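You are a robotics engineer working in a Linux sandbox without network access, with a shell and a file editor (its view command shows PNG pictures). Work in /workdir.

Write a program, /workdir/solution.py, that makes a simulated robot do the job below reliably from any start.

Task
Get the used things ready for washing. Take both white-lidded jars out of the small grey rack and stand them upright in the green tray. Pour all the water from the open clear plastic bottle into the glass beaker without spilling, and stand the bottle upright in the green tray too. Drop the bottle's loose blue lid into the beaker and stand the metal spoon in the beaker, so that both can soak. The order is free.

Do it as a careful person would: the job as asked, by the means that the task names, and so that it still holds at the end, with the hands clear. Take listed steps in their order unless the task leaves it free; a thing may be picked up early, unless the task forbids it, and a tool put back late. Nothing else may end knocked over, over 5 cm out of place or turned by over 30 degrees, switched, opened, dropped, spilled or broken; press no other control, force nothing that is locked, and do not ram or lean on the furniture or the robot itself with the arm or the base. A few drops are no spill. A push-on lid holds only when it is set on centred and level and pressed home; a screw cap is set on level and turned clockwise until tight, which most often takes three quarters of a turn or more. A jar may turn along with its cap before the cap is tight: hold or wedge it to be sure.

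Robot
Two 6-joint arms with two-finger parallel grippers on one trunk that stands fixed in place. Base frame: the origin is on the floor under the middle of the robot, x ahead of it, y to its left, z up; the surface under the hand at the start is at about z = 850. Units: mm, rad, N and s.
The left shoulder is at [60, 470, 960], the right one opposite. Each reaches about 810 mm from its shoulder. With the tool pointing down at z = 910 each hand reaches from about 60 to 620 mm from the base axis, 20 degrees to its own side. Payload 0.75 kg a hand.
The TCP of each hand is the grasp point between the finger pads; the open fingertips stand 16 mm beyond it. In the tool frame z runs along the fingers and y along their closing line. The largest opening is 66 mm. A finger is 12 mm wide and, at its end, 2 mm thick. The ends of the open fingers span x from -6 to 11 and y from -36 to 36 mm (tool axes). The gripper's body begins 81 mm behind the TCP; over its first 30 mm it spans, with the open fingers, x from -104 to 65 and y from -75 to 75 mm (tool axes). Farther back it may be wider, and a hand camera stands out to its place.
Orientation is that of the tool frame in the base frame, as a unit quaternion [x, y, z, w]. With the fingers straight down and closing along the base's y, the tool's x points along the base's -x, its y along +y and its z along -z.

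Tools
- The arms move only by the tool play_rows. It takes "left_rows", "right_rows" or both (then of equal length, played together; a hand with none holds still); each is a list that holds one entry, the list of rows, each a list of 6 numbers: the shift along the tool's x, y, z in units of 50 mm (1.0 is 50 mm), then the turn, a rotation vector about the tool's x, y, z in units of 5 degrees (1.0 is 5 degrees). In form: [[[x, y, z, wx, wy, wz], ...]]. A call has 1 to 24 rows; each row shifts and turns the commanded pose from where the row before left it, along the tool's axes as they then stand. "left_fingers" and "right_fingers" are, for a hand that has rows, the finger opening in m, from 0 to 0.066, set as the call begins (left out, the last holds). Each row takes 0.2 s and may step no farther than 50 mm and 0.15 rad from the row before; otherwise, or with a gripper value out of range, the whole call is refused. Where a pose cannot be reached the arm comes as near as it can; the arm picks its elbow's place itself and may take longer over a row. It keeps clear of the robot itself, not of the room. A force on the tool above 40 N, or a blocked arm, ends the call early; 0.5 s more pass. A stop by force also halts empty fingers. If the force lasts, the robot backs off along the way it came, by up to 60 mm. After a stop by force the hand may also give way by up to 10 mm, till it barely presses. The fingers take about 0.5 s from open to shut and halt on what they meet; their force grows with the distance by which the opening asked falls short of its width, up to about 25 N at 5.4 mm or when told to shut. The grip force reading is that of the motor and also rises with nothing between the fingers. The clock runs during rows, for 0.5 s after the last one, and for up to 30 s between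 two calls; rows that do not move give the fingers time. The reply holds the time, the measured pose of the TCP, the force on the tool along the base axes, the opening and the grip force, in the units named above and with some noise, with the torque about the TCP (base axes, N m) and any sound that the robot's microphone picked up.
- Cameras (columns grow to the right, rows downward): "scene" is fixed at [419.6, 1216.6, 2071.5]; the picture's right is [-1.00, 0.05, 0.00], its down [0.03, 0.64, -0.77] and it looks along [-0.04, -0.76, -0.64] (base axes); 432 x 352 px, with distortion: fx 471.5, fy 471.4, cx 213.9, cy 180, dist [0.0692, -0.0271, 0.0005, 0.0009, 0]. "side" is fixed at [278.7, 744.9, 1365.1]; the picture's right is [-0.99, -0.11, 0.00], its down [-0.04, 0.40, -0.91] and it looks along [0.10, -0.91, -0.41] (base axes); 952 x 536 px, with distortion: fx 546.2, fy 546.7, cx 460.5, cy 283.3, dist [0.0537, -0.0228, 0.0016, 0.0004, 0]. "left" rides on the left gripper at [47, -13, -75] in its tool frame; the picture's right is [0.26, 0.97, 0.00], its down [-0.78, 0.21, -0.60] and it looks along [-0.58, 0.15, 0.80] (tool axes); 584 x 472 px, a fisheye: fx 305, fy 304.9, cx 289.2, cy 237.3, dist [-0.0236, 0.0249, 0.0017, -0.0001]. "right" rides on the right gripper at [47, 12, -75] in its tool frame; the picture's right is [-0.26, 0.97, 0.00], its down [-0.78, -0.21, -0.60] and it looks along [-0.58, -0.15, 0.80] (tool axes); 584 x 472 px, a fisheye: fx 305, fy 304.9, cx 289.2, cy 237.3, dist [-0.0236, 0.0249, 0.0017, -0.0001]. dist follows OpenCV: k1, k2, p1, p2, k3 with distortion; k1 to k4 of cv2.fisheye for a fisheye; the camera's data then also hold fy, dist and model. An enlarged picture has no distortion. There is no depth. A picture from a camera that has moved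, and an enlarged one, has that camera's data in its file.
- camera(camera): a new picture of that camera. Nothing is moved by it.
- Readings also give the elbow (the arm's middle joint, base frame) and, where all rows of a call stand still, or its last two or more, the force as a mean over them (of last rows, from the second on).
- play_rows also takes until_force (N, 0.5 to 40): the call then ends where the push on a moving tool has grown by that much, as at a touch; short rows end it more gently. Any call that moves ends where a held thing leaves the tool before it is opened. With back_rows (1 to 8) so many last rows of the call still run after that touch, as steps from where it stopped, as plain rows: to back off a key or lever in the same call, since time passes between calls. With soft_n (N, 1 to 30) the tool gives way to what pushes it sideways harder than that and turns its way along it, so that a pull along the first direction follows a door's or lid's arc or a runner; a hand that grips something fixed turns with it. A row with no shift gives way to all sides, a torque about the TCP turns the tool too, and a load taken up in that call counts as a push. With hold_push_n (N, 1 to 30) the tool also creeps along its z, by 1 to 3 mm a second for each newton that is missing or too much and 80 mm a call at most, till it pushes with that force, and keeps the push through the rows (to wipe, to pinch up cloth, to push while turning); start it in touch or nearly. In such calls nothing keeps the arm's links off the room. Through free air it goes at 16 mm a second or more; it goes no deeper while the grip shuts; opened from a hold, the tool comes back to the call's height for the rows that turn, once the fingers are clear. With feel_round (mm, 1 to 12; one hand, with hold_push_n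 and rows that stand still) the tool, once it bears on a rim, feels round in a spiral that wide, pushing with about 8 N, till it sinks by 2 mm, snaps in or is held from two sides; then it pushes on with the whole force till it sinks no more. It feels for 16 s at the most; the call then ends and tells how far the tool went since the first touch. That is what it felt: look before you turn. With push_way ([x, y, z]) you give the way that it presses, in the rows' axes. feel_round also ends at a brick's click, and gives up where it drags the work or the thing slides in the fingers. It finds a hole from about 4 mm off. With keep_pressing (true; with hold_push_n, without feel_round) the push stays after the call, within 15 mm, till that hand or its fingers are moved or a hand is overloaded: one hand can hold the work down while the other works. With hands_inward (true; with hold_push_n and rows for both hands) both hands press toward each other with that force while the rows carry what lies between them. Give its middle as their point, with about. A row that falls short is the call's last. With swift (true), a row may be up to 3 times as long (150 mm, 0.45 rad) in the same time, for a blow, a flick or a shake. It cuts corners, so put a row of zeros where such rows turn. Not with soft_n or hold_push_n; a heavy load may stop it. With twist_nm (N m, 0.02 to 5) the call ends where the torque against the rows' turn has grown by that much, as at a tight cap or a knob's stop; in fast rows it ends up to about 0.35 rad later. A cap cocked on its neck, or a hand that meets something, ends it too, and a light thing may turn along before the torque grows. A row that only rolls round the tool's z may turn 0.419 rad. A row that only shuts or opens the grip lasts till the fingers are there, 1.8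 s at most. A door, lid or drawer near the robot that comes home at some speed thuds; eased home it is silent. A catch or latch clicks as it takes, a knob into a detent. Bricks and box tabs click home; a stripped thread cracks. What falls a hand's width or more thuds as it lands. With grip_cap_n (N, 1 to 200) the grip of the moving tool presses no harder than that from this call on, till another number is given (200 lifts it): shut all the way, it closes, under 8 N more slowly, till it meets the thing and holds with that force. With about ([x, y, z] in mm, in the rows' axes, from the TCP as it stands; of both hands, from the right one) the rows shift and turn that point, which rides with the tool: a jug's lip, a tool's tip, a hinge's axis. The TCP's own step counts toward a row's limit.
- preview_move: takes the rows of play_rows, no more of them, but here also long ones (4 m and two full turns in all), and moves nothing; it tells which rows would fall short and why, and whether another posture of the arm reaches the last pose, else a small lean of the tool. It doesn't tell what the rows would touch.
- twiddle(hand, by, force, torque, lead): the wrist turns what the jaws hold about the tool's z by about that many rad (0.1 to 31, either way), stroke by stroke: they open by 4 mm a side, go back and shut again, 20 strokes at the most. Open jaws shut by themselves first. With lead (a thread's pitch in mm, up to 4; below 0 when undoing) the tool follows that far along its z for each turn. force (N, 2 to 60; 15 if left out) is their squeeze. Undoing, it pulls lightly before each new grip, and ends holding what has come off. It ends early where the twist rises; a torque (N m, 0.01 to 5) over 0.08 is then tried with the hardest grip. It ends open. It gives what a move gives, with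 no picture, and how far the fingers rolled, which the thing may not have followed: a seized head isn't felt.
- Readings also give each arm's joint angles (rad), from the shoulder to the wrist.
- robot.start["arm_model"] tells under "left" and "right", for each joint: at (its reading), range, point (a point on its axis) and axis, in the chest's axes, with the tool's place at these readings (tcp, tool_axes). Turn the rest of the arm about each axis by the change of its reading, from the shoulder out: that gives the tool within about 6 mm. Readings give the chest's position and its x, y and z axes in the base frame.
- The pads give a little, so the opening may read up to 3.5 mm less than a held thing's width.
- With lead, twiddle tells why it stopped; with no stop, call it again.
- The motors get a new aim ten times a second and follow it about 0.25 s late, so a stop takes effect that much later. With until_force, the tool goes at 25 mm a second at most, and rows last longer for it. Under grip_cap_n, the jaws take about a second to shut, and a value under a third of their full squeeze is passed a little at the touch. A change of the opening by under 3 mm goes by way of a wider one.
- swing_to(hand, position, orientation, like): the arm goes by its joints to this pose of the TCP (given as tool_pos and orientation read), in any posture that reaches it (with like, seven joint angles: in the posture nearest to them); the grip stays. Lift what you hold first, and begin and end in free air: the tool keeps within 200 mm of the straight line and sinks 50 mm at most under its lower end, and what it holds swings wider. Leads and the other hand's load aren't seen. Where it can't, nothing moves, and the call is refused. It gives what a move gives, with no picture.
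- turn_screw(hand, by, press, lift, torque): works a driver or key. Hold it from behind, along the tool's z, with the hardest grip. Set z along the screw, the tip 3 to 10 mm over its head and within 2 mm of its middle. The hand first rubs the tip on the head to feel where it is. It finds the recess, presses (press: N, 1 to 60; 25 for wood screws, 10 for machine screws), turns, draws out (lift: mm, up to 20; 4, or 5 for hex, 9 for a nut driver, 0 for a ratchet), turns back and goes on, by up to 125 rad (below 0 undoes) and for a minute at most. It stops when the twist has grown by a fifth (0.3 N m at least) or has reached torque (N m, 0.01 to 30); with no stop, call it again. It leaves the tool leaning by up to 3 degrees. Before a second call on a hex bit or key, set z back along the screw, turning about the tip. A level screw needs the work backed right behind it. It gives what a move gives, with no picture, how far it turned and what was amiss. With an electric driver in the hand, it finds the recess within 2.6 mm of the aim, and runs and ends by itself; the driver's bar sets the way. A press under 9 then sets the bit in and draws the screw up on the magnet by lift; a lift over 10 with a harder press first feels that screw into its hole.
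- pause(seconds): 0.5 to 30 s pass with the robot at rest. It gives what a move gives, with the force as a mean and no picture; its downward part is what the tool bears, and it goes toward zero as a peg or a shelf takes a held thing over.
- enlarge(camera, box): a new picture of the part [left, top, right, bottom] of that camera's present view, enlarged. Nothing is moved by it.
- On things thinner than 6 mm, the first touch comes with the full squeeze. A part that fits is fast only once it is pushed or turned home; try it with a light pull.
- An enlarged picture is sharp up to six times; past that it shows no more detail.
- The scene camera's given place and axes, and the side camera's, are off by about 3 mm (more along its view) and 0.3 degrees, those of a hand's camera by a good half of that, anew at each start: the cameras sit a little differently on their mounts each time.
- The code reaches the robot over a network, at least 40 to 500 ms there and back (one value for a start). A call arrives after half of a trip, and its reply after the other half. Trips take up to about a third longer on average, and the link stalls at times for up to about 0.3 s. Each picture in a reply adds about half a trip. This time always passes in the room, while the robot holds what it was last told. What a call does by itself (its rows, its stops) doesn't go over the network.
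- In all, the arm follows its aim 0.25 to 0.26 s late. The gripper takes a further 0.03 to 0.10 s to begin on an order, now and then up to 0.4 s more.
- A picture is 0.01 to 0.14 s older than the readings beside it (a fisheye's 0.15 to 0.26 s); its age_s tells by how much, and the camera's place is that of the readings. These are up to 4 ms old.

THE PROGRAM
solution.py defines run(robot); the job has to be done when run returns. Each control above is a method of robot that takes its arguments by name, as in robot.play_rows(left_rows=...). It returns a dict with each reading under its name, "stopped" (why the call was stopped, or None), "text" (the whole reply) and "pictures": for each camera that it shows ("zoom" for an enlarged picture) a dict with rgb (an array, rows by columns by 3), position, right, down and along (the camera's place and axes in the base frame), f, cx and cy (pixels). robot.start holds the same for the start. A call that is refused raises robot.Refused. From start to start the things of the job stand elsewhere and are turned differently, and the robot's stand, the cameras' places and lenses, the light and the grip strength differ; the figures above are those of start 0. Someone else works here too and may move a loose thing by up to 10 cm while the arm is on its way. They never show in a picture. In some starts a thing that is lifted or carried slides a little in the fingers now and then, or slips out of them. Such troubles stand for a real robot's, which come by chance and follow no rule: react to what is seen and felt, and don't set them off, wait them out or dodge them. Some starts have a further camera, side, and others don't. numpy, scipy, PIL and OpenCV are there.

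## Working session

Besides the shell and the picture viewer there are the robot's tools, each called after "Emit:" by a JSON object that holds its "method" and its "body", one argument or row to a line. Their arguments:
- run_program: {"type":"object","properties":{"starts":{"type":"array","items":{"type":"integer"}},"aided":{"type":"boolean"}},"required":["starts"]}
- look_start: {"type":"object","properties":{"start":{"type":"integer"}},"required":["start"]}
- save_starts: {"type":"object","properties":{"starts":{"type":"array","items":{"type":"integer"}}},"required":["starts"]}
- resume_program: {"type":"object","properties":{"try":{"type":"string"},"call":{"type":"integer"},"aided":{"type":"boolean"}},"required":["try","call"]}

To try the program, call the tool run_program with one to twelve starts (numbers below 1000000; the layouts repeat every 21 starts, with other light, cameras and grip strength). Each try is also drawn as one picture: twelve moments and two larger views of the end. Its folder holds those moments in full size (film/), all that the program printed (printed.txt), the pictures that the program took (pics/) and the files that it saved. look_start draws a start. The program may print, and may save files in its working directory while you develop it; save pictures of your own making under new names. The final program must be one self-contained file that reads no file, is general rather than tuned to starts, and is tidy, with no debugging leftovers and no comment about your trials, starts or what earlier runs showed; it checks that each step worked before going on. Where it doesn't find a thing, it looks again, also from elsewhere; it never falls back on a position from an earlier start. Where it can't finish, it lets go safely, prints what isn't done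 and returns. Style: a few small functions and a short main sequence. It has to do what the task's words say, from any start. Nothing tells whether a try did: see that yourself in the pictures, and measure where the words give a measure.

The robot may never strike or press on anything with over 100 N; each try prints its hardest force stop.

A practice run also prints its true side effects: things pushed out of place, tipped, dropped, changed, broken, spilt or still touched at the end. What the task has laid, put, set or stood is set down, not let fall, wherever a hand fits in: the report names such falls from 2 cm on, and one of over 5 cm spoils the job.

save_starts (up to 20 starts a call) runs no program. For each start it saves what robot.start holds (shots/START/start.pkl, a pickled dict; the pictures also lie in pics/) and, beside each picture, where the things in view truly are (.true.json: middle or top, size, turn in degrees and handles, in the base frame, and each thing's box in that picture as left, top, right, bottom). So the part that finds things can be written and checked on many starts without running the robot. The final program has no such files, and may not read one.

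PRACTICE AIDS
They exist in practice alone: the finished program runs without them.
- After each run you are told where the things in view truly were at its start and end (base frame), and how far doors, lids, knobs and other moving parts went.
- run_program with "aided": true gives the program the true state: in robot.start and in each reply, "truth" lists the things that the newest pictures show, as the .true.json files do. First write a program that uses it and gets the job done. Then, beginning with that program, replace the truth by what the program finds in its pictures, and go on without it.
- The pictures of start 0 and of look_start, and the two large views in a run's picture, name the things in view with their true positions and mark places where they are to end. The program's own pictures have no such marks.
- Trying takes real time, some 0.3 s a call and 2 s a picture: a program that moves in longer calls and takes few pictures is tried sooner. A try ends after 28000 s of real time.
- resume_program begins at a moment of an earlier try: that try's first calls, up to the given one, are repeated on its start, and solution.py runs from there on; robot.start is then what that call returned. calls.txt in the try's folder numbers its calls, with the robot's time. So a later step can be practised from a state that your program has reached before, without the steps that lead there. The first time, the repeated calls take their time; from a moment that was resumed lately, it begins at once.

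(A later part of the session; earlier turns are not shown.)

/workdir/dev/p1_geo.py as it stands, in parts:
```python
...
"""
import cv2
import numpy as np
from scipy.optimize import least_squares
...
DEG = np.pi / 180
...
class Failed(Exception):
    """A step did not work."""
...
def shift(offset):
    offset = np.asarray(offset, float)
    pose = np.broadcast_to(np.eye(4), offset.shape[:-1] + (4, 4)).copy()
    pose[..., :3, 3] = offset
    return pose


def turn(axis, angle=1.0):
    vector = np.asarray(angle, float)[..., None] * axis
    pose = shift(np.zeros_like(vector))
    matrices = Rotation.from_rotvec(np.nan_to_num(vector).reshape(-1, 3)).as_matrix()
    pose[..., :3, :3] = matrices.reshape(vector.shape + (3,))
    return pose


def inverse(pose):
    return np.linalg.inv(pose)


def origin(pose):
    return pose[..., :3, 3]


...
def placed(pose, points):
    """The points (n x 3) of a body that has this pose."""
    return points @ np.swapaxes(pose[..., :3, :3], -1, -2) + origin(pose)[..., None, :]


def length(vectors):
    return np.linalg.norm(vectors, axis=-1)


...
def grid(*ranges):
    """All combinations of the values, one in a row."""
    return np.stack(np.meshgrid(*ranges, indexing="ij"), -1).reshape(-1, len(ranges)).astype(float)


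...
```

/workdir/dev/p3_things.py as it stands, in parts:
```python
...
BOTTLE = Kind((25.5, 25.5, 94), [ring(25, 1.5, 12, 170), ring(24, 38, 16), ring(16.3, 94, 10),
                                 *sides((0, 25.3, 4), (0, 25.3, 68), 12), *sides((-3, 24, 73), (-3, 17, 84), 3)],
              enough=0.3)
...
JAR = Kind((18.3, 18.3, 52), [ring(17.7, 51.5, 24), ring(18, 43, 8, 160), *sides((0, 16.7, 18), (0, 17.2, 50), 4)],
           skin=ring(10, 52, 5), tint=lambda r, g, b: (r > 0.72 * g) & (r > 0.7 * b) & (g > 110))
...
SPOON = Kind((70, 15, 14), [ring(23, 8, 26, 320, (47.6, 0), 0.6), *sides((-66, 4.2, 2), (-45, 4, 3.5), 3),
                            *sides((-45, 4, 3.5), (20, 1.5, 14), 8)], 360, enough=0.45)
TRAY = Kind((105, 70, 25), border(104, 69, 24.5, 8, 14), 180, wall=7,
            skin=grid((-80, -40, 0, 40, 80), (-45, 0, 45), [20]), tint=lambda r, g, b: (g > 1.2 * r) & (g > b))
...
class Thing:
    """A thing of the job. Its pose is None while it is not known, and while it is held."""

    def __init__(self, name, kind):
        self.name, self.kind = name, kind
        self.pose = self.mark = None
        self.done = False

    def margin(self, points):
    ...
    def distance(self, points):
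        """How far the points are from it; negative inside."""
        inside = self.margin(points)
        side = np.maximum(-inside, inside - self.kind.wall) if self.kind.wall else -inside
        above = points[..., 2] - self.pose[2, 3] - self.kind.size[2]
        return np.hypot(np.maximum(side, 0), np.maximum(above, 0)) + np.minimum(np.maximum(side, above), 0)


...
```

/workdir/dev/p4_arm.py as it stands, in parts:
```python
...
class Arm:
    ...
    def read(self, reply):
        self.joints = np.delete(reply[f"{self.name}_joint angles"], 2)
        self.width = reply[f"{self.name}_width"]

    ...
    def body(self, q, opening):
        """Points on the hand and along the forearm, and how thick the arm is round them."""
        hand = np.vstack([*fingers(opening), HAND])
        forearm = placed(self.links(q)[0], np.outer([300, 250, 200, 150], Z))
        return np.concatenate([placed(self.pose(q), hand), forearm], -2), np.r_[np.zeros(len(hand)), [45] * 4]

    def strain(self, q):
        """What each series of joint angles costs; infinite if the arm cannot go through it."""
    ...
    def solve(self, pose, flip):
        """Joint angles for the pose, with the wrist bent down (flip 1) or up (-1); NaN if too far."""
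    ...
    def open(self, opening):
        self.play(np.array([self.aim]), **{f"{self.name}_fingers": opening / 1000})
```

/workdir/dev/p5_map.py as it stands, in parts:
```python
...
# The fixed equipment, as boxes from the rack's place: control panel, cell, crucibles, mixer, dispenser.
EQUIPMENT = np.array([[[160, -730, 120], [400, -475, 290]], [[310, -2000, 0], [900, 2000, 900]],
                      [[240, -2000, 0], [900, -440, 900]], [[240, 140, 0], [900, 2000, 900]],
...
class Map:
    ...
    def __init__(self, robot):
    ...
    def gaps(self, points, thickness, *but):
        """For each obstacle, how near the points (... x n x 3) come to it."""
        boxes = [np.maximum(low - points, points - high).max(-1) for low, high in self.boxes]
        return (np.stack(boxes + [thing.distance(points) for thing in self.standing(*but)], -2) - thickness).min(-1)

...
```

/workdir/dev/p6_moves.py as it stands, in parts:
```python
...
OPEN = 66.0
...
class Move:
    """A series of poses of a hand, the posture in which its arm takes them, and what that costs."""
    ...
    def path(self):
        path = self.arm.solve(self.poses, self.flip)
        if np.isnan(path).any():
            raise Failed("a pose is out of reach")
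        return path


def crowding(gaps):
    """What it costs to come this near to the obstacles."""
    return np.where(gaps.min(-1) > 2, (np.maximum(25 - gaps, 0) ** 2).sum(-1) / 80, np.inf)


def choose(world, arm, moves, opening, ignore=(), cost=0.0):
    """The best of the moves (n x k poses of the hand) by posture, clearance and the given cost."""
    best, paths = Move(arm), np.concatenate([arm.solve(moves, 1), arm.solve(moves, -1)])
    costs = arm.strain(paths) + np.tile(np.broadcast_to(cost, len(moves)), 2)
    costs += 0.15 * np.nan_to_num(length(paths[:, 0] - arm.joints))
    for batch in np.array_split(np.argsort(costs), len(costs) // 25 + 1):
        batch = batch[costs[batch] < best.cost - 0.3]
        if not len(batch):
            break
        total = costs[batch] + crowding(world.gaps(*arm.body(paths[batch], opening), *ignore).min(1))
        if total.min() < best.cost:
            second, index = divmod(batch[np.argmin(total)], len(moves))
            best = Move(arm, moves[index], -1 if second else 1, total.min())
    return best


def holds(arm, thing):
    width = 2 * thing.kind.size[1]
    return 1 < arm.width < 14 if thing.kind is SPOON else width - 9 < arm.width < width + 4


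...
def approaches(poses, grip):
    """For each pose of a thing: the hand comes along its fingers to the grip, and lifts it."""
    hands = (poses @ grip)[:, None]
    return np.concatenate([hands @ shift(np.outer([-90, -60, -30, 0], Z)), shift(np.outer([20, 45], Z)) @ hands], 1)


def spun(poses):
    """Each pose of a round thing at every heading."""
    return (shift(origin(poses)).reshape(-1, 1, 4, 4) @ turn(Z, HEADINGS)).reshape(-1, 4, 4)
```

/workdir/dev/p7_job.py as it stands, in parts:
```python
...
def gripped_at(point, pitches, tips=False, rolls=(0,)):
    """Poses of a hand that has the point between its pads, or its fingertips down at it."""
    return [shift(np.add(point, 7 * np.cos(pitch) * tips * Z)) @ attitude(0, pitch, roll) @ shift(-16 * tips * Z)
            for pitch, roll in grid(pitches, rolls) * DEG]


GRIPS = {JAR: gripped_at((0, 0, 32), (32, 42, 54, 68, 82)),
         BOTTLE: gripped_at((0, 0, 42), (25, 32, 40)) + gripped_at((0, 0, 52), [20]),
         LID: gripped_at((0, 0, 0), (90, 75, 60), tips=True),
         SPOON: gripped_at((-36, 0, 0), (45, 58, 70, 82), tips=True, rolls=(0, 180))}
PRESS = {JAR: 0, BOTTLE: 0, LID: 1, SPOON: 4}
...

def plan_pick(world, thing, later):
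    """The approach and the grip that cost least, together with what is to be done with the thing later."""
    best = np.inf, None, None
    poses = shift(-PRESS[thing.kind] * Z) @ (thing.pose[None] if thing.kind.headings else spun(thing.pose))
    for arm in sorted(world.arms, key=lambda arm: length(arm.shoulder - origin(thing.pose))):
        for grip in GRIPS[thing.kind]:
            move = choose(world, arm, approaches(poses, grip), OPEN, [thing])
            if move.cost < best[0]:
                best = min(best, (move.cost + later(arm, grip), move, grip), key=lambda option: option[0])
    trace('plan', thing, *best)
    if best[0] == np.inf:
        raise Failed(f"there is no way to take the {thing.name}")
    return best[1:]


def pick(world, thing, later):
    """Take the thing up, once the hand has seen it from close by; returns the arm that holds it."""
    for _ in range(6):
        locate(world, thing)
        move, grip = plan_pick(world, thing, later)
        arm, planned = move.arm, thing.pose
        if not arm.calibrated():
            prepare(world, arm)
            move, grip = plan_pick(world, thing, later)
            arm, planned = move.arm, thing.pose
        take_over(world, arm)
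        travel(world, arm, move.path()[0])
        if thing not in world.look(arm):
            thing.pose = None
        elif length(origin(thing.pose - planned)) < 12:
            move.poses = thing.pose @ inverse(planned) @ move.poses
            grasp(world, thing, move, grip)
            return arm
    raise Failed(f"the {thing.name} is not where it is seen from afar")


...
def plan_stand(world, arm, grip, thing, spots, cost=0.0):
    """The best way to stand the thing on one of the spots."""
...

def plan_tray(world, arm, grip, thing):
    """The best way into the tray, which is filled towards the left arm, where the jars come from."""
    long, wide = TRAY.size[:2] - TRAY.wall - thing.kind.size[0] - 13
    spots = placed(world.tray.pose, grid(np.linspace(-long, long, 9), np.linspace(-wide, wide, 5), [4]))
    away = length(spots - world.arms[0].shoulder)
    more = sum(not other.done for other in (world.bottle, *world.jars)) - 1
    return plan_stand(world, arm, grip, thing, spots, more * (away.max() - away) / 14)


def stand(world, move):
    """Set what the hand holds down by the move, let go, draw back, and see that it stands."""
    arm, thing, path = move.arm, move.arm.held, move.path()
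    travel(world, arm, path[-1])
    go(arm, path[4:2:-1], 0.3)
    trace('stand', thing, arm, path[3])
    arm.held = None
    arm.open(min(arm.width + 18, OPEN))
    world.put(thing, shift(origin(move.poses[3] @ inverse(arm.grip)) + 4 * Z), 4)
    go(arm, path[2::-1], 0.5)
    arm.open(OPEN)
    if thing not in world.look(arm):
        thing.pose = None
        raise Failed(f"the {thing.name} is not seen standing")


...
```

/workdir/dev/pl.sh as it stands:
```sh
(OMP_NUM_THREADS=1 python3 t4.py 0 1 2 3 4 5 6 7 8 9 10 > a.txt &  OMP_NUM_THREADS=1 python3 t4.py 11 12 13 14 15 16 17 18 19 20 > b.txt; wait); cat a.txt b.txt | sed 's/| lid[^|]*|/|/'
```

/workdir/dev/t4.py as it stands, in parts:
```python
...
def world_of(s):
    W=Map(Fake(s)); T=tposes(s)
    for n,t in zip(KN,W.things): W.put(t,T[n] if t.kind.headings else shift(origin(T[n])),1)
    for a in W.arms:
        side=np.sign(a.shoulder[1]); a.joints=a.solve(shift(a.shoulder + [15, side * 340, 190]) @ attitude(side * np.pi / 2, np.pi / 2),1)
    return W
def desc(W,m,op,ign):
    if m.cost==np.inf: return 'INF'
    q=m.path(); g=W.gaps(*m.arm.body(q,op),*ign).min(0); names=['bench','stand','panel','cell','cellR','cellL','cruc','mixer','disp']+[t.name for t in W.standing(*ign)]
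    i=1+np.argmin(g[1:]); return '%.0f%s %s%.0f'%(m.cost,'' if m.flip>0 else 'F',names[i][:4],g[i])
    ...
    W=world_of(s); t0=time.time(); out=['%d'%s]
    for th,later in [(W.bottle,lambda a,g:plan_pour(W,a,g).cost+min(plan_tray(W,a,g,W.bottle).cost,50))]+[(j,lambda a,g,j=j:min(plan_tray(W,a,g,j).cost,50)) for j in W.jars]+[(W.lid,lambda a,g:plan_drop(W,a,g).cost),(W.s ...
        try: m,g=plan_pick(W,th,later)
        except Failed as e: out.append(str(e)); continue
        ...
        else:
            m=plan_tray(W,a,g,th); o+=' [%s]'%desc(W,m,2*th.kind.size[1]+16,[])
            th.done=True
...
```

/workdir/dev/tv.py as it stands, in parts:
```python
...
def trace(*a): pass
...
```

```bash
cd /workdir/dev; python3 - <<'E'
s=open('p1_geo.py').read()
s=s.replace("import cv2\n","from itertools import combinations, product\n\nimport cv2\n")
open('p1_geo.py','w').write(s)
s=open('p3_things.py').read()
s=s.replace('''    def __init__(self, name, kind):
        self.name, self.kind = name, kind
        self.pose = self.mark = None
        self.done = False
''','''    def __init__(self, name, kind, pose=None):
        self.name, self.kind, self.pose = name, kind, pose
        self.mark, self.done = None, False
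''')
open('p3_things.py','w').write(s)
s=open('p5_map.py').read()
s=s.replace("[[[160, -730, 120], [400, -475, 290]], [[310","[[[177, -730, 120], [400, -475, 290]], [[150, -705, 140], [400, -605, 270]], [[310")
s=s.replace("        boxes = [np.maximum(low - points, points - high).max(-1) for low, high in self.boxes]\n",
"""        x, y, z = np.ascontiguousarray(np.moveaxis(points, -1, 0), np.float32)
        boxes = [np.maximum.reduce([abs(v - (a + b) / 2) - (b - a) / 2 for v, a, b in zip((x, y, z), *box.tolist())])
                 for box in self.boxes]
""")
open('p5_map.py','w').write(s)
s=open('p6_moves.py').read()
a=s.index('def choose'); b=s.index('def holds')
s=s[:a]+'''def choose(world, arm, moves, opening, ignore=(), cost=0.0):
    """The best of the moves (n x k poses of the hand) by posture, clearance and the given cost."""
    paths = np.array([arm.solve(moves, 1), arm.solve(moves, -1)])
    strains = arm.strain(paths) + 0.15 * np.nan_to_num(length(paths[:, :, 0] - arm.joints))
    best, flips, costs = Move(arm), strains.argmin(0), strains.min(0) + cost
    for batch in np.array_split(np.argsort(costs), len(costs) // 12 + 1):
        batch = batch[costs[batch] < best.cost - 0.5]
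        if not len(batch):
            break
        total = costs[batch] + crowding(world.gaps(*arm.body(paths[flips[batch], batch], opening), *ignore).min(1))
        if total.min() < best.cost:
            index = batch[np.argmin(total)]
            best = Move(arm, moves[index], 1 - 2 * flips[index], total.min())
    return best


'''+s[b:]
open('p6_moves.py','w').write(s)
s=open('p7_job.py').read()
s=s.replace("SPOON: gripped_at((-36, 0, 0), (45, 58, 70, 82), tips=True, rolls=(0, 180))}","SPOON: gripped_at((-34, 0, 0), (45, 58, 70, 82), tips=True, rolls=(0, 180))\n         + gripped_at((-46, 0, 0), (78, 90), tips=True, rolls=(0, 180))}")
a=s.index('def plan_pick'); b=s.index('def pick(')
s=s[:a]+'''def ways_to_take(world, thing):
    """The best approach for each arm and grip that has one. The spoon turns as askew fingers shut."""
    skews = np.array([0, -12, 12]) * DEG
    poses = thing.pose @ shift(-40 * X) @ turn(Z, skews) @ shift(40 * X) if thing.kind is SPOON else spun(thing.pose)
    ways = [(choose(world, arm, approaches(shift(-PRESS[thing.kind] * Z) @ poses, grip), OPEN, [thing],
                    12 * np.abs(skews) if thing.kind is SPOON else 0), grip)
            for arm in world.arms for grip in GRIPS[thing.kind]]
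    return sorted((way for way in ways if way[0].cost < np.inf), key=lambda way: way[0].cost)


def plan_pick(world, thing, later):
    """The approach and the grip that cost least, together with what is to be done with the thing later."""
    least, best = np.inf, None
    for move, grip in ways_to_take(world, thing):
        cost = move.cost + later(move.arm, grip) if move.cost < least else np.inf
        if cost < least:
            least, best = cost, (move, grip)
    if not best:
        raise Failed(f"there is no way to take the {thing.name}")
    trace('plan', thing, least, *best)
    return best


'''+s[b:]
a=s.index('def plan_tray'); b=s.index('def stand(')
s=s[:a]+'''def tray_spots(world, thing, count):
    long, wide = TRAY.size[:2] - TRAY.wall - thing.kind.size[0] - 13
    return placed(world.tray.pose, grid(np.linspace(-long, long, 2 * count - 1), np.linspace(-wide, wide, count), [4]))


def allot(world, things):
    """The spot in the tray, in the tray's frame, where the first thing leaves the best room for the others."""
    choices = []
    for thing in things:
        ways, options = ways_to_take(world, thing), []
        for spot in tray_spots(world, thing, 3):
            moves = [(take.cost, plan_stand(world, take.arm, grip, thing, spot[None])) for take, grip in ways]
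            cost, move = min(moves, key=lambda pair: pair[0] + pair[1].cost, default=(0, Move(None)))
            hand = move.arm.body(move.path(), OPEN - 10)[0].reshape(-1, 3) if move.cost < np.inf else spot
            options.append((min(cost + move.cost, 40), Thing(thing.name, thing.kind, shift(spot)),
                            np.vstack([hand, spot + thing.kind.hull * 1.4])))
        choices.append(options)

    def total(choice):
        return sum(option[0] for option in choice) + sum(
            min(crowding(first[1].distance(second[2]).min(keepdims=True)), 25) for first, second in combinations(choice, 2))

    return origin(inverse(world.tray.pose) @ min(product(*choices), key=total)[0][1].pose)


def plan_tray(world, arm, grip, thing, spot):
    """The best way to stand the thing in the tray, near its allotted spot."""
    spots = tray_spots(world, thing, 5)
    return plan_stand(world, arm, grip, thing, spots, length(spots - placed(world.tray.pose, spot[None])) / 6)


'''+s[b:]
open('p7_job.py','w').write(s)
s=open('t4.py').read()
s=s.replace("plan_tray(W,a,g,W.bottle)","plan_tray(W,a,g,W.bottle,spot)").replace("plan_tray(W,a,g,j)","plan_tray(W,a,g,j,spot)").replace("plan_tray(W,a,g,th)","plan_tray(W,a,g,th,spot)")
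s=s.replace("        try: m,g=","        if th.kind in (BOTTLE,JAR): spot=allot(W,[t for t in (W.bottle,*W.jars) if not t.done])\n        try: m,g=").replace("'panel',","'panel','sw',")
open('t4.py','w').write(s)
E
sh pl.sh
```

```text
0 | bot r p40 [1 pane25] pour[2 beak16] [3 tray14][59  0] | fir l p42 [5 rack7] [1 bott21][-33   0] | sec l p42 [5 rack7] [14 tray2][-66 -31] | spo r p58 [6 stan24] [2 beak18] 5s
1 | bot r p40 [1 sw24] pour[2 beak16] [1 beak25][29  0] | fir l p42 [5 rack7] [4 tray10][-66   0] | sec l p32 [4 rack9] [INF] | spo r p58 [6 cruc28] [2 beak18] 3s
2 | bot l p20 [5 beak20] pour[3 beak13] [2F tray16][-59   0] | fir l p54 [5 rack6] [2 bott13][33  0] | sec l p32 [4F rack9] [INF] | spo r p78 [6 stan61] [2 beak18] 4s
3 | bot r p20 [1F pane37] pour[3 beak13] [4 tray16][-59  24] | fir l p68 [5 rack6] [0 bott25][33  0] | sec l p54 [5 rack6] [30 bott2][-16 -15] | spo r p78 [6 pane46] [2F beak18] 6s
4 | bot r p40 [1 beak47] pour[2 beak16] [1 tray20][59  0] | fir l p42 [5 rack7] [1 bott18][-33   0] | sec l p54 [5 rack6] [15 tray2][-66 -31] | spo r p90 [9 beak17] [3F beak13] 4s
5 | bot r p20 [1F pane21] pour[3 beak13] [5 tray19][59 12] | fir l p42 [5 rack7] [1 tray21][-33   0] | sec l p54 [5 rack6] [27 firs8][ 16 -31] | spo r p78 [6 stan71] [1 beak22] 4s
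6 | bot r p40 [1 tray35] pour[2 beak16] [1 tray20][59  0] | fir l p42 [5 rack7] [1 tray19][-33   0] | sec l p42 [5 rack7] [13 tray3][-66 -31] | spo r p78 [6 stan40] [1 beak18] 4s
7 | bot r p40 [1 beak26] pour[2 beak16] [1 tray18][59  0] | fir l p32 [4F rack9] [4 tray10][-33   0] | sec r p54 [5 rack6] [35 firs2][ 16 -31] | spo r p78 [6 cruc38] [1 beak18] 5s
8 | bot r p20 [1F spoo40] pour[3 beak13] [4 tray15][-59 -24] | fir l p42 [5 rack7] [1 tray22][33  0] | sec l p54 [5 rack6] [7 tray12][-33  31] | spo r p78 [6 beak66] [2F beak18] 5s
9 | bot l p40 [1 tray37] pour[2 beak16] [1 tray20][59  0] | fir l p68 [5 rack6] [0 tray26][-33   0] | sec l p54 [5 rack6] [22 bott2][  0 -31] | spo r p78 [6 stan39] [2 beak18] 6s
10 | bot r p20 [1F pane37] pour[3 beak13] [2F tray15][59 24] | fir l p54 [5 rack6] [1 tray22][-33   0] | sec l p42 [5 rack7] [7 tray9][ 33 -31] | spo r p78 [6 stan23] [1 beak18] 5s
11 | bot r p40 [1 tray19] pour[2 beak16] [1 tray21][-59   0] | fir r p54 [9 rack6] [1 tray24][33  0] | sec r p68 [5 rack6] [18 tray3][66 31] | spo r p90 [10 cruc8] [3F beak13] 6s
12 | bot r p32 [1 beak25] pour[2 beak15] [9 beak7][ 29 -24] | fir l p82 [5 rack6] [1 tray21][-66   0] | sec l p68 [5 rack6] [20 bott4][-16  15] | spo r p78 [6 stan29] [2 beak18] 5s
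13 | bot r p40 [1 pane25] pour[2 beak16] [2 tray14][-59   0] | fir l p42 [5 rack7] [3 beak16][33  0] | sec l p32 [4 rack9] [INF] | spo r p45 [6 stan36] [1 beak18] 4s
14 | bot r p20 [1F spoo40] pour[3 beak13] [4 tray19][-59   0] | fir l p42 [5 rack7] [1 tray22][33  0] | sec l p54 [5 rack6] [35 firs2][-16  31] | spo r p45 [6 stan21] [1 beak18] 4s
15 | bot r p20 [1F pane32] pour[3 beak13] [4 tray17][ 59 -24] | fir l p54 [5 rack6] [1 tray21][-33   0] | sec l p32 [4F rack9] [INF] | spo r p78 [6 pane65] [2 beak21] 5s
16 | bot r p20 [1F spoo32] pour[3 beak13] [2F tray18][ 59 -24] | fir l p54 [5 rack6] [1 tray21][-33   0] | sec l p32 [4 rack9] [INF] | spo r p78 [6 stan42] [1 beak18] 5s
17 | bot r p40 [1 pane31] pour[2 beak16] [3 tray14][ 0 24] | fir l p42 [5 rack7] [7 tray3][66  0] | sec r p32 [4 rack9] [INF] | spo r p78 [6 cruc32] [1 beak22] 3s
18 | bot r p20 [1F pane27] pour[3 beak13] [2F tray17][ 59 -24] | fir l p54 [5 rack6] [1 tray24][-33   0] | sec l p54 [5 rack6] [13 tray2][-66 -31] | spo r p58 [6 cruc24] [2 beak18] 5s
19 | bot r p20 [1F pane21] pour[3 beak13] [2F tray15][-59  24] | fir l p42 [5 rack7] [2 tray20][33  0] | sec l p32 [4 rack9] [INF] | spo r p45 [6 cruc31] [1 beak18] 4s
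20 | bot r p40 [1 tray36] pour[2 beak16] [4 tray15][44 24] | fir l p42 [5 rack7] [2 tray17][-33   0] | sec r p54 [5 rack6] [8 tray12][ 33 -31] | spo r p90 [6 beak25] [3F beak13] 5s
```

```bash
cd /workdir/dev; cat > t5.py <<'E'
from t4 import *
for s in (0,1,16):
    W=world_of(s); th=W.jars[1]; ways=ways_to_take(W,th); print(s,origin(W.tray.pose),[(m.arm.name[0],round(np.arcsin(-g[2,2])/DEG),round(m.cost)) for m,g in ways])
    for spot in tray_spots(W,th,3):
        print(placed(inverse(W.tray.pose),spot[None])[0,:2],'%.0f'%length(spot-W.arms[0].shoulder),[desc(W,plan_stand(W,m.arm,g,th,spot[None]),50,[th]) for m,g in ways])
E
python3 t5.py
```

```text
0 [608.  80. 850.] [('l', 82, 5), ('l', 42, 5), ('l', 68, 5), ('l', 54, 5), ('l', 32, 6)]
[-66.7 -31.7] 626 ['INF', '7 tray3', 'INF', '9 tray2', 'INF']
[-66.7   0. ] 655 ['INF', '6 tray4', 'INF', '5 tray8', 'INF']
[-66.7  31.7] 685 ['INF', '7 tray2', 'INF', 'INF', 'INF']
[-33.4 -31.7] 639 ['INF', '3 tray11', '2 tray18', '2 tray14', '6 tray5']
[-33.4   0. ] 667 ['INF', '1 tray23', 'INF', '1 tray24', '3 tray13']
[-33.4  31.7] 696 ['INF', '3 tray10', 'INF', '3 tray16', 'INF']
[ -0.  -31.7] 653 ['INF', '3 tray11', '3 tray14', '2 tray14', '6 tray5']
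[-0.  0.] 681 ['INF', '1 tray24', 'INF', '1 tray24', '3 tray14']
[-0.  31.7] 709 ['INF', '4 tray10', 'INF', 'INF', 'INF']
[ 33.3 -31.7] 668 ['INF', '3 tray11', 'INF', '2 tray14', '6 tray5']
[33.3  0. ] 696 ['INF', '1 tray24', 'INF', '1 tray24', '2 tray14']
[33.3 31.7] 723 ['INF', '4 tray9', 'INF', 'INF', 'INF']
[ 66.7 -31.7] 685 ['INF', 'INF', 'INF', 'INF', 'INF']
[66.7  0. ] 712 ['INF', '7 tray5', 'INF', 'INF', 'INF']
[66.7 31.7] 739 ['INF', 'INF', 'INF', 'INF', 'INF']
1 [563. -72. 850.] [('l', 82, 5), ('l', 68, 5), ('l', 32, 6), ('l', 42, 6), ('l', 54, 6)]
[-66.7 -31.7] 674 ['INF', 'INF', 'INF', 'INF', 'INF']
[-66.7   0. ] 692 ['INF', 'INF', '6 tray5', '4 tray10', '6 tray11']
[-66.7  31.7] 710 ['INF', 'INF', 'INF', 'INF', 'INF']
[-33.4 -31.7] 702 ['INF', 'INF', 'INF', 'INF', 'INF']
[-33.4   0. ] 719 ['INF', 'INF', '4 beak14', '4 beak14', 'INF']
[-33.4  31.7] 737 ['INF', 'INF', 'INF', 'INF', 'INF']
[ -0.  -31.7] 731 ['INF', 'INF', 'INF', 'INF', 'INF']
[-0.  0.] 747 ['INF', 'INF', 'INF', 'INF', 'INF']
[-0.  31.7] 764 ['INF', 'INF', 'INF', 'INF', 'INF']
[ 33.3 -31.7] 760 ['INF', 'INF', 'INF', 'INF', 'INF']
[33.3  0. ] 775 ['INF', 'INF', 'INF', 'INF', 'INF']
[33.3 31.7] 792 ['INF', 'INF', 'INF', 'INF', 'INF']
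[ 66.7 -31.7] 789 ['INF', 'INF', 'INF', 'INF', 'INF']
[66.7  0. ] 804 ['INF', 'INF', 'INF', 'INF', 'INF']
[66.7 31.7] 820 ['INF', 'INF', 'INF', 'INF', 'INF']
16 [588.  46. 850.] [('l', 82, 5), ('l', 68, 5), ('r', 32, 5), ('l', 54, 5), ('r', 54, 5), ('l', 32, 6), ('l', 42, 6), ('r', 42, 6)]
[-66.7 -31.7] 615 ['INF', 'INF', 'INF', 'INF', 'INF', 'INF', 'INF', 'INF']
[-66.7   0. ] 635 ['INF', '2 tray16', 'INF', '4 tray8', 'INF', '11 tray3', '7 tray4', 'INF']
[-66.7  31.7] 656 ['INF', '8 tray3', 'INF', 'INF', 'INF', 'INF', 'INF', 'INF']
[-33.3 -31.7] 640 ['INF', '4 tray14', '8 tray5', '3 tray14', 'INF', '7 tray5', '3 tray11', '7 tray4']
[-33.4  -0. ] 660 ['INF', '2 tray26', '7 tray10', '1 tray22', 'INF', '4 rack13', '1 tray24', 'INF']
[-33.4  31.7] 680 ['INF', 'INF', 'INF', '5 tray11', 'INF', 'INF', '4 tray10', 'INF']
[ -0.  -31.7] 667 ['INF', 'INF', '6 tray5', '4 tray8', 'INF', '7 tray5', '5 tray11', '6 tray7']
[-0.  0.] 685 ['INF', 'INF', '4 tray13', '1 tray21', 'INF', '3 tray12', '2 tray20', 'INF']
[ 0.  31.7] 705 ['INF', 'INF', 'INF', 'INF', 'INF', 'INF', '6 tray10', 'INF']
[ 33.4 -31.7] 693 ['INF', 'INF', '6 tray5', '6 tray6', '5 tray8', '7 tray5', '6 tray4', '4 tray11']
[33.4  0. ] 712 ['INF', 'INF', '3 tray13', 'INF', 'INF', '4 tray10', '2 tray17', '2 tray16']
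[33.3 31.7] 731 ['INF', 'INF', 'INF', 'INF', 'INF', 'INF', '8 tray2', 'INF']
[ 66.7 -31.7] 721 ['INF', 'INF', 'INF', 'INF', '8 tray3', 'INF', 'INF', '6 tray4']
[66.7 -0. ] 738 ['INF', 'INF', 'INF', 'INF', 'INF', '5 tray8', '8 tray4', '6 tray4']
[66.7 31.7] 757 ['INF', 'INF', 'INF', 'INF', 'INF', 'INF', 'INF', 'INF']
```

```bash
cd /workdir/dev; sed -i 's/JAR: gripped_at((0, 0, 32), (32, 42, 54, 68, 82))/JAR: gripped_at((0, 0, 46), (28, 40, 52, 66, 80))/' p7_job.py; sed -i 's/thing.kind.size\[0\] - 13/thing.kind.size[0] - 14/' p7_job.py; sh pl.sh
```

```text
0 | bot r p20 [1F spoo60] pour[3 beak13] [4 tray15][58 23] | fir l p40 [1 rack21] [1 bott18][-32  30] | sec l p52 [1 rack20] [0 tray25][  0 -30] | spo r p58 [6 stan24] [2 beak18] 5s
1 | bot r p40 [1 sw24] pour[2 beak16] [1 beak25][29  0] | fir l p40 [1 rack21] [2 beak18][-65   0] | sec l p80 [1 rack20] [INF] | spo r p58 [6 cruc28] [2 beak18] 3s
2 | bot l p20 [5 beak20] pour[3 beak13] [2F tray16][-58   0] | fir l p66 [1 rack20] [1 bott21][ 32 -30] | sec l p52 [1 rack20] [10 bott6][32 30] | spo r p78 [6 stan61] [2 beak18] 4s
3 | bot r p20 [1F pane37] pour[3 beak13] [5 tray18][-58   0] | fir l p52 [1 rack20] [2 tray15][ 32 -30] | sec l p66 [1 rack20] [1 tray25][32 30] | spo r p78 [6 pane46] [2F beak18] 5s
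4 | bot r p20 [1F spoo61] pour[3 beak13] [2 tray15][58 23] | fir l p40 [1 rack21] [1 tray19][-32  30] | sec l p52 [1 rack20] [1 tray23][  0 -30] | spo r p90 [9 beak17] [3F beak13] 5s
5 | bot r p20 [1F pane21] pour[3 beak13] [5 tray19][58 11] | fir l p40 [1 rack21] [2 bott16][-32  30] | sec l p52 [1 rack20] [1 tray20][  0 -30] | spo r p78 [6 stan71] [1 beak22] 4s
6 | bot r p40 [1 tray35] pour[2 beak16] [1 tray20][58  0] | fir l p40 [1 rack21] [2 bott18][-32  30] | sec l p52 [1 rack20] [1 tray23][-32 -30] | spo r p78 [6 stan40] [1 beak18] 4s
7 | bot r p40 [1 beak26] pour[2 beak16] [1 tray19][58  0] | fir l p52 [1 rack20] [2 tray13][-65  30] | sec r p52 [1 rack20] [1 tray24][-32 -30] | spo r p78 [6 cruc38] [1 beak18] 5s
8 | bot r p20 [1F spoo40] pour[3 beak13] [3F tray18][-58   0] | fir l p52 [1 rack20] [2 tray15][ 32 -30] | sec l p66 [1 rack20] [2 tray25][32 30] | spo r p78 [6 beak66] [2F beak18] 5s
9 | bot l p40 [1 tray37] pour[2 beak16] [4 tray15][58 11] | fir l p66 [1 rack20] [1 bott20][  0 -30] | sec l p66 [1 rack20] [0 tray24][-65   0] | spo r p78 [6 stan39] [2 beak18] 6s
10 | bot r p20 [1F pane37] pour[3 beak13] [2F tray15][58 23] | fir l p40 [1 rack21] [1 tray20][-32  30] | sec l p52 [1 rack20] [1 tray23][  0 -30] | spo r p78 [6 stan23] [1 beak18] 5s
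11 | bot r p20 [1F pane24] pour[3 beak13] [2F tray15][-58  23] | fir r p52 [3 seco16] [1 tray24][65  0] | sec r p66 [1 rack20] [1 firs18][  0 -30] | spo r p90 [10 cruc8] [3F beak13] 6s
12 | bot r p25 [1F pane23] pour[2 beak15] [12 beak7][  0 -23] | fir l p80 [1 rack20] [2 bott25][-65   0] | sec r p28 [2 lid18] [18 bott2][ 65 -30] | spo r p78 [6 stan29] [2 beak18] 5s
13 | bot r p40 [1 pane25] pour[2 beak16] [2 tray14][-58   0] | fir l p40 [1 rack21] [3 tray12][ 65 -30] | sec l p52 [1 rack20] [2 tray19][32 30] | spo r p45 [6 stan36] [1 beak18] 4s
14 | bot r p20 [1F spoo40] pour[3 beak13] [4 tray19][-58   0] | fir l p40 [1 rack21] [2 tray17][ 32 -30] | sec l p52 [1 rack20] [1 tray24][32 30] | spo r p45 [6 stan21] [1 beak18] 4s
15 | bot r p20 [1F pane32] pour[3 beak13] [4 tray18][ 58 -23] | fir l p52 [1 rack20] [2 tray12][-65  30] | sec l p66 [1 rack20] [1 tray19][-32 -30] | spo r p78 [6 pane65] [2 beak21] 5s
16 | bot r p20 [1F spoo32] pour[3 beak13] [2F tray18][ 58 -23] | fir l p40 [1 rack21] [2 tray14][-32  30] | sec l p52 [1 rack20] [1 tray22][-32 -30] | spo r p78 [6 stan42] [1 beak18] 5s
17 | bot r p40 [1 pane31] pour[2 beak16] [3 tray14][ 0 23] | fir l p40 [1 rack21] [3 tray15][65  0] | sec l p28 [1F rack23] [31 firs3][ 16 -30] | spo r p78 [6 cruc32] [1 beak22] 3s
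18 | bot r p20 [1F pane27] pour[3 beak13] [2F tray17][ 58 -23] | fir l p40 [1 rack21] [2 tray15][-32  30] | sec l p52 [1 rack20] [1 tray23][-32 -30] | spo r p58 [6 cruc24] [2 beak18] 4s
19 | bot r p40 [1 tray26] pour[2 beak16] [1 tray24][-29   0] | fir l p40 [1 rack21] [1 tray20][65  0] | sec r p40 [3 beak16] [34 bott6][16 30] | spo r p45 [6 cruc31] [1 beak18] 4s
20 | bot r p40 [1 tray36] pour[2 beak16] [2 tray17][ 0 23] | fir l p52 [1 rack20] [2 tray22][-65   0] | sec r p52 [1 rack20] [2 tray18][65  0] | spo r p90 [6 beak25] [3F beak13] 5s
```

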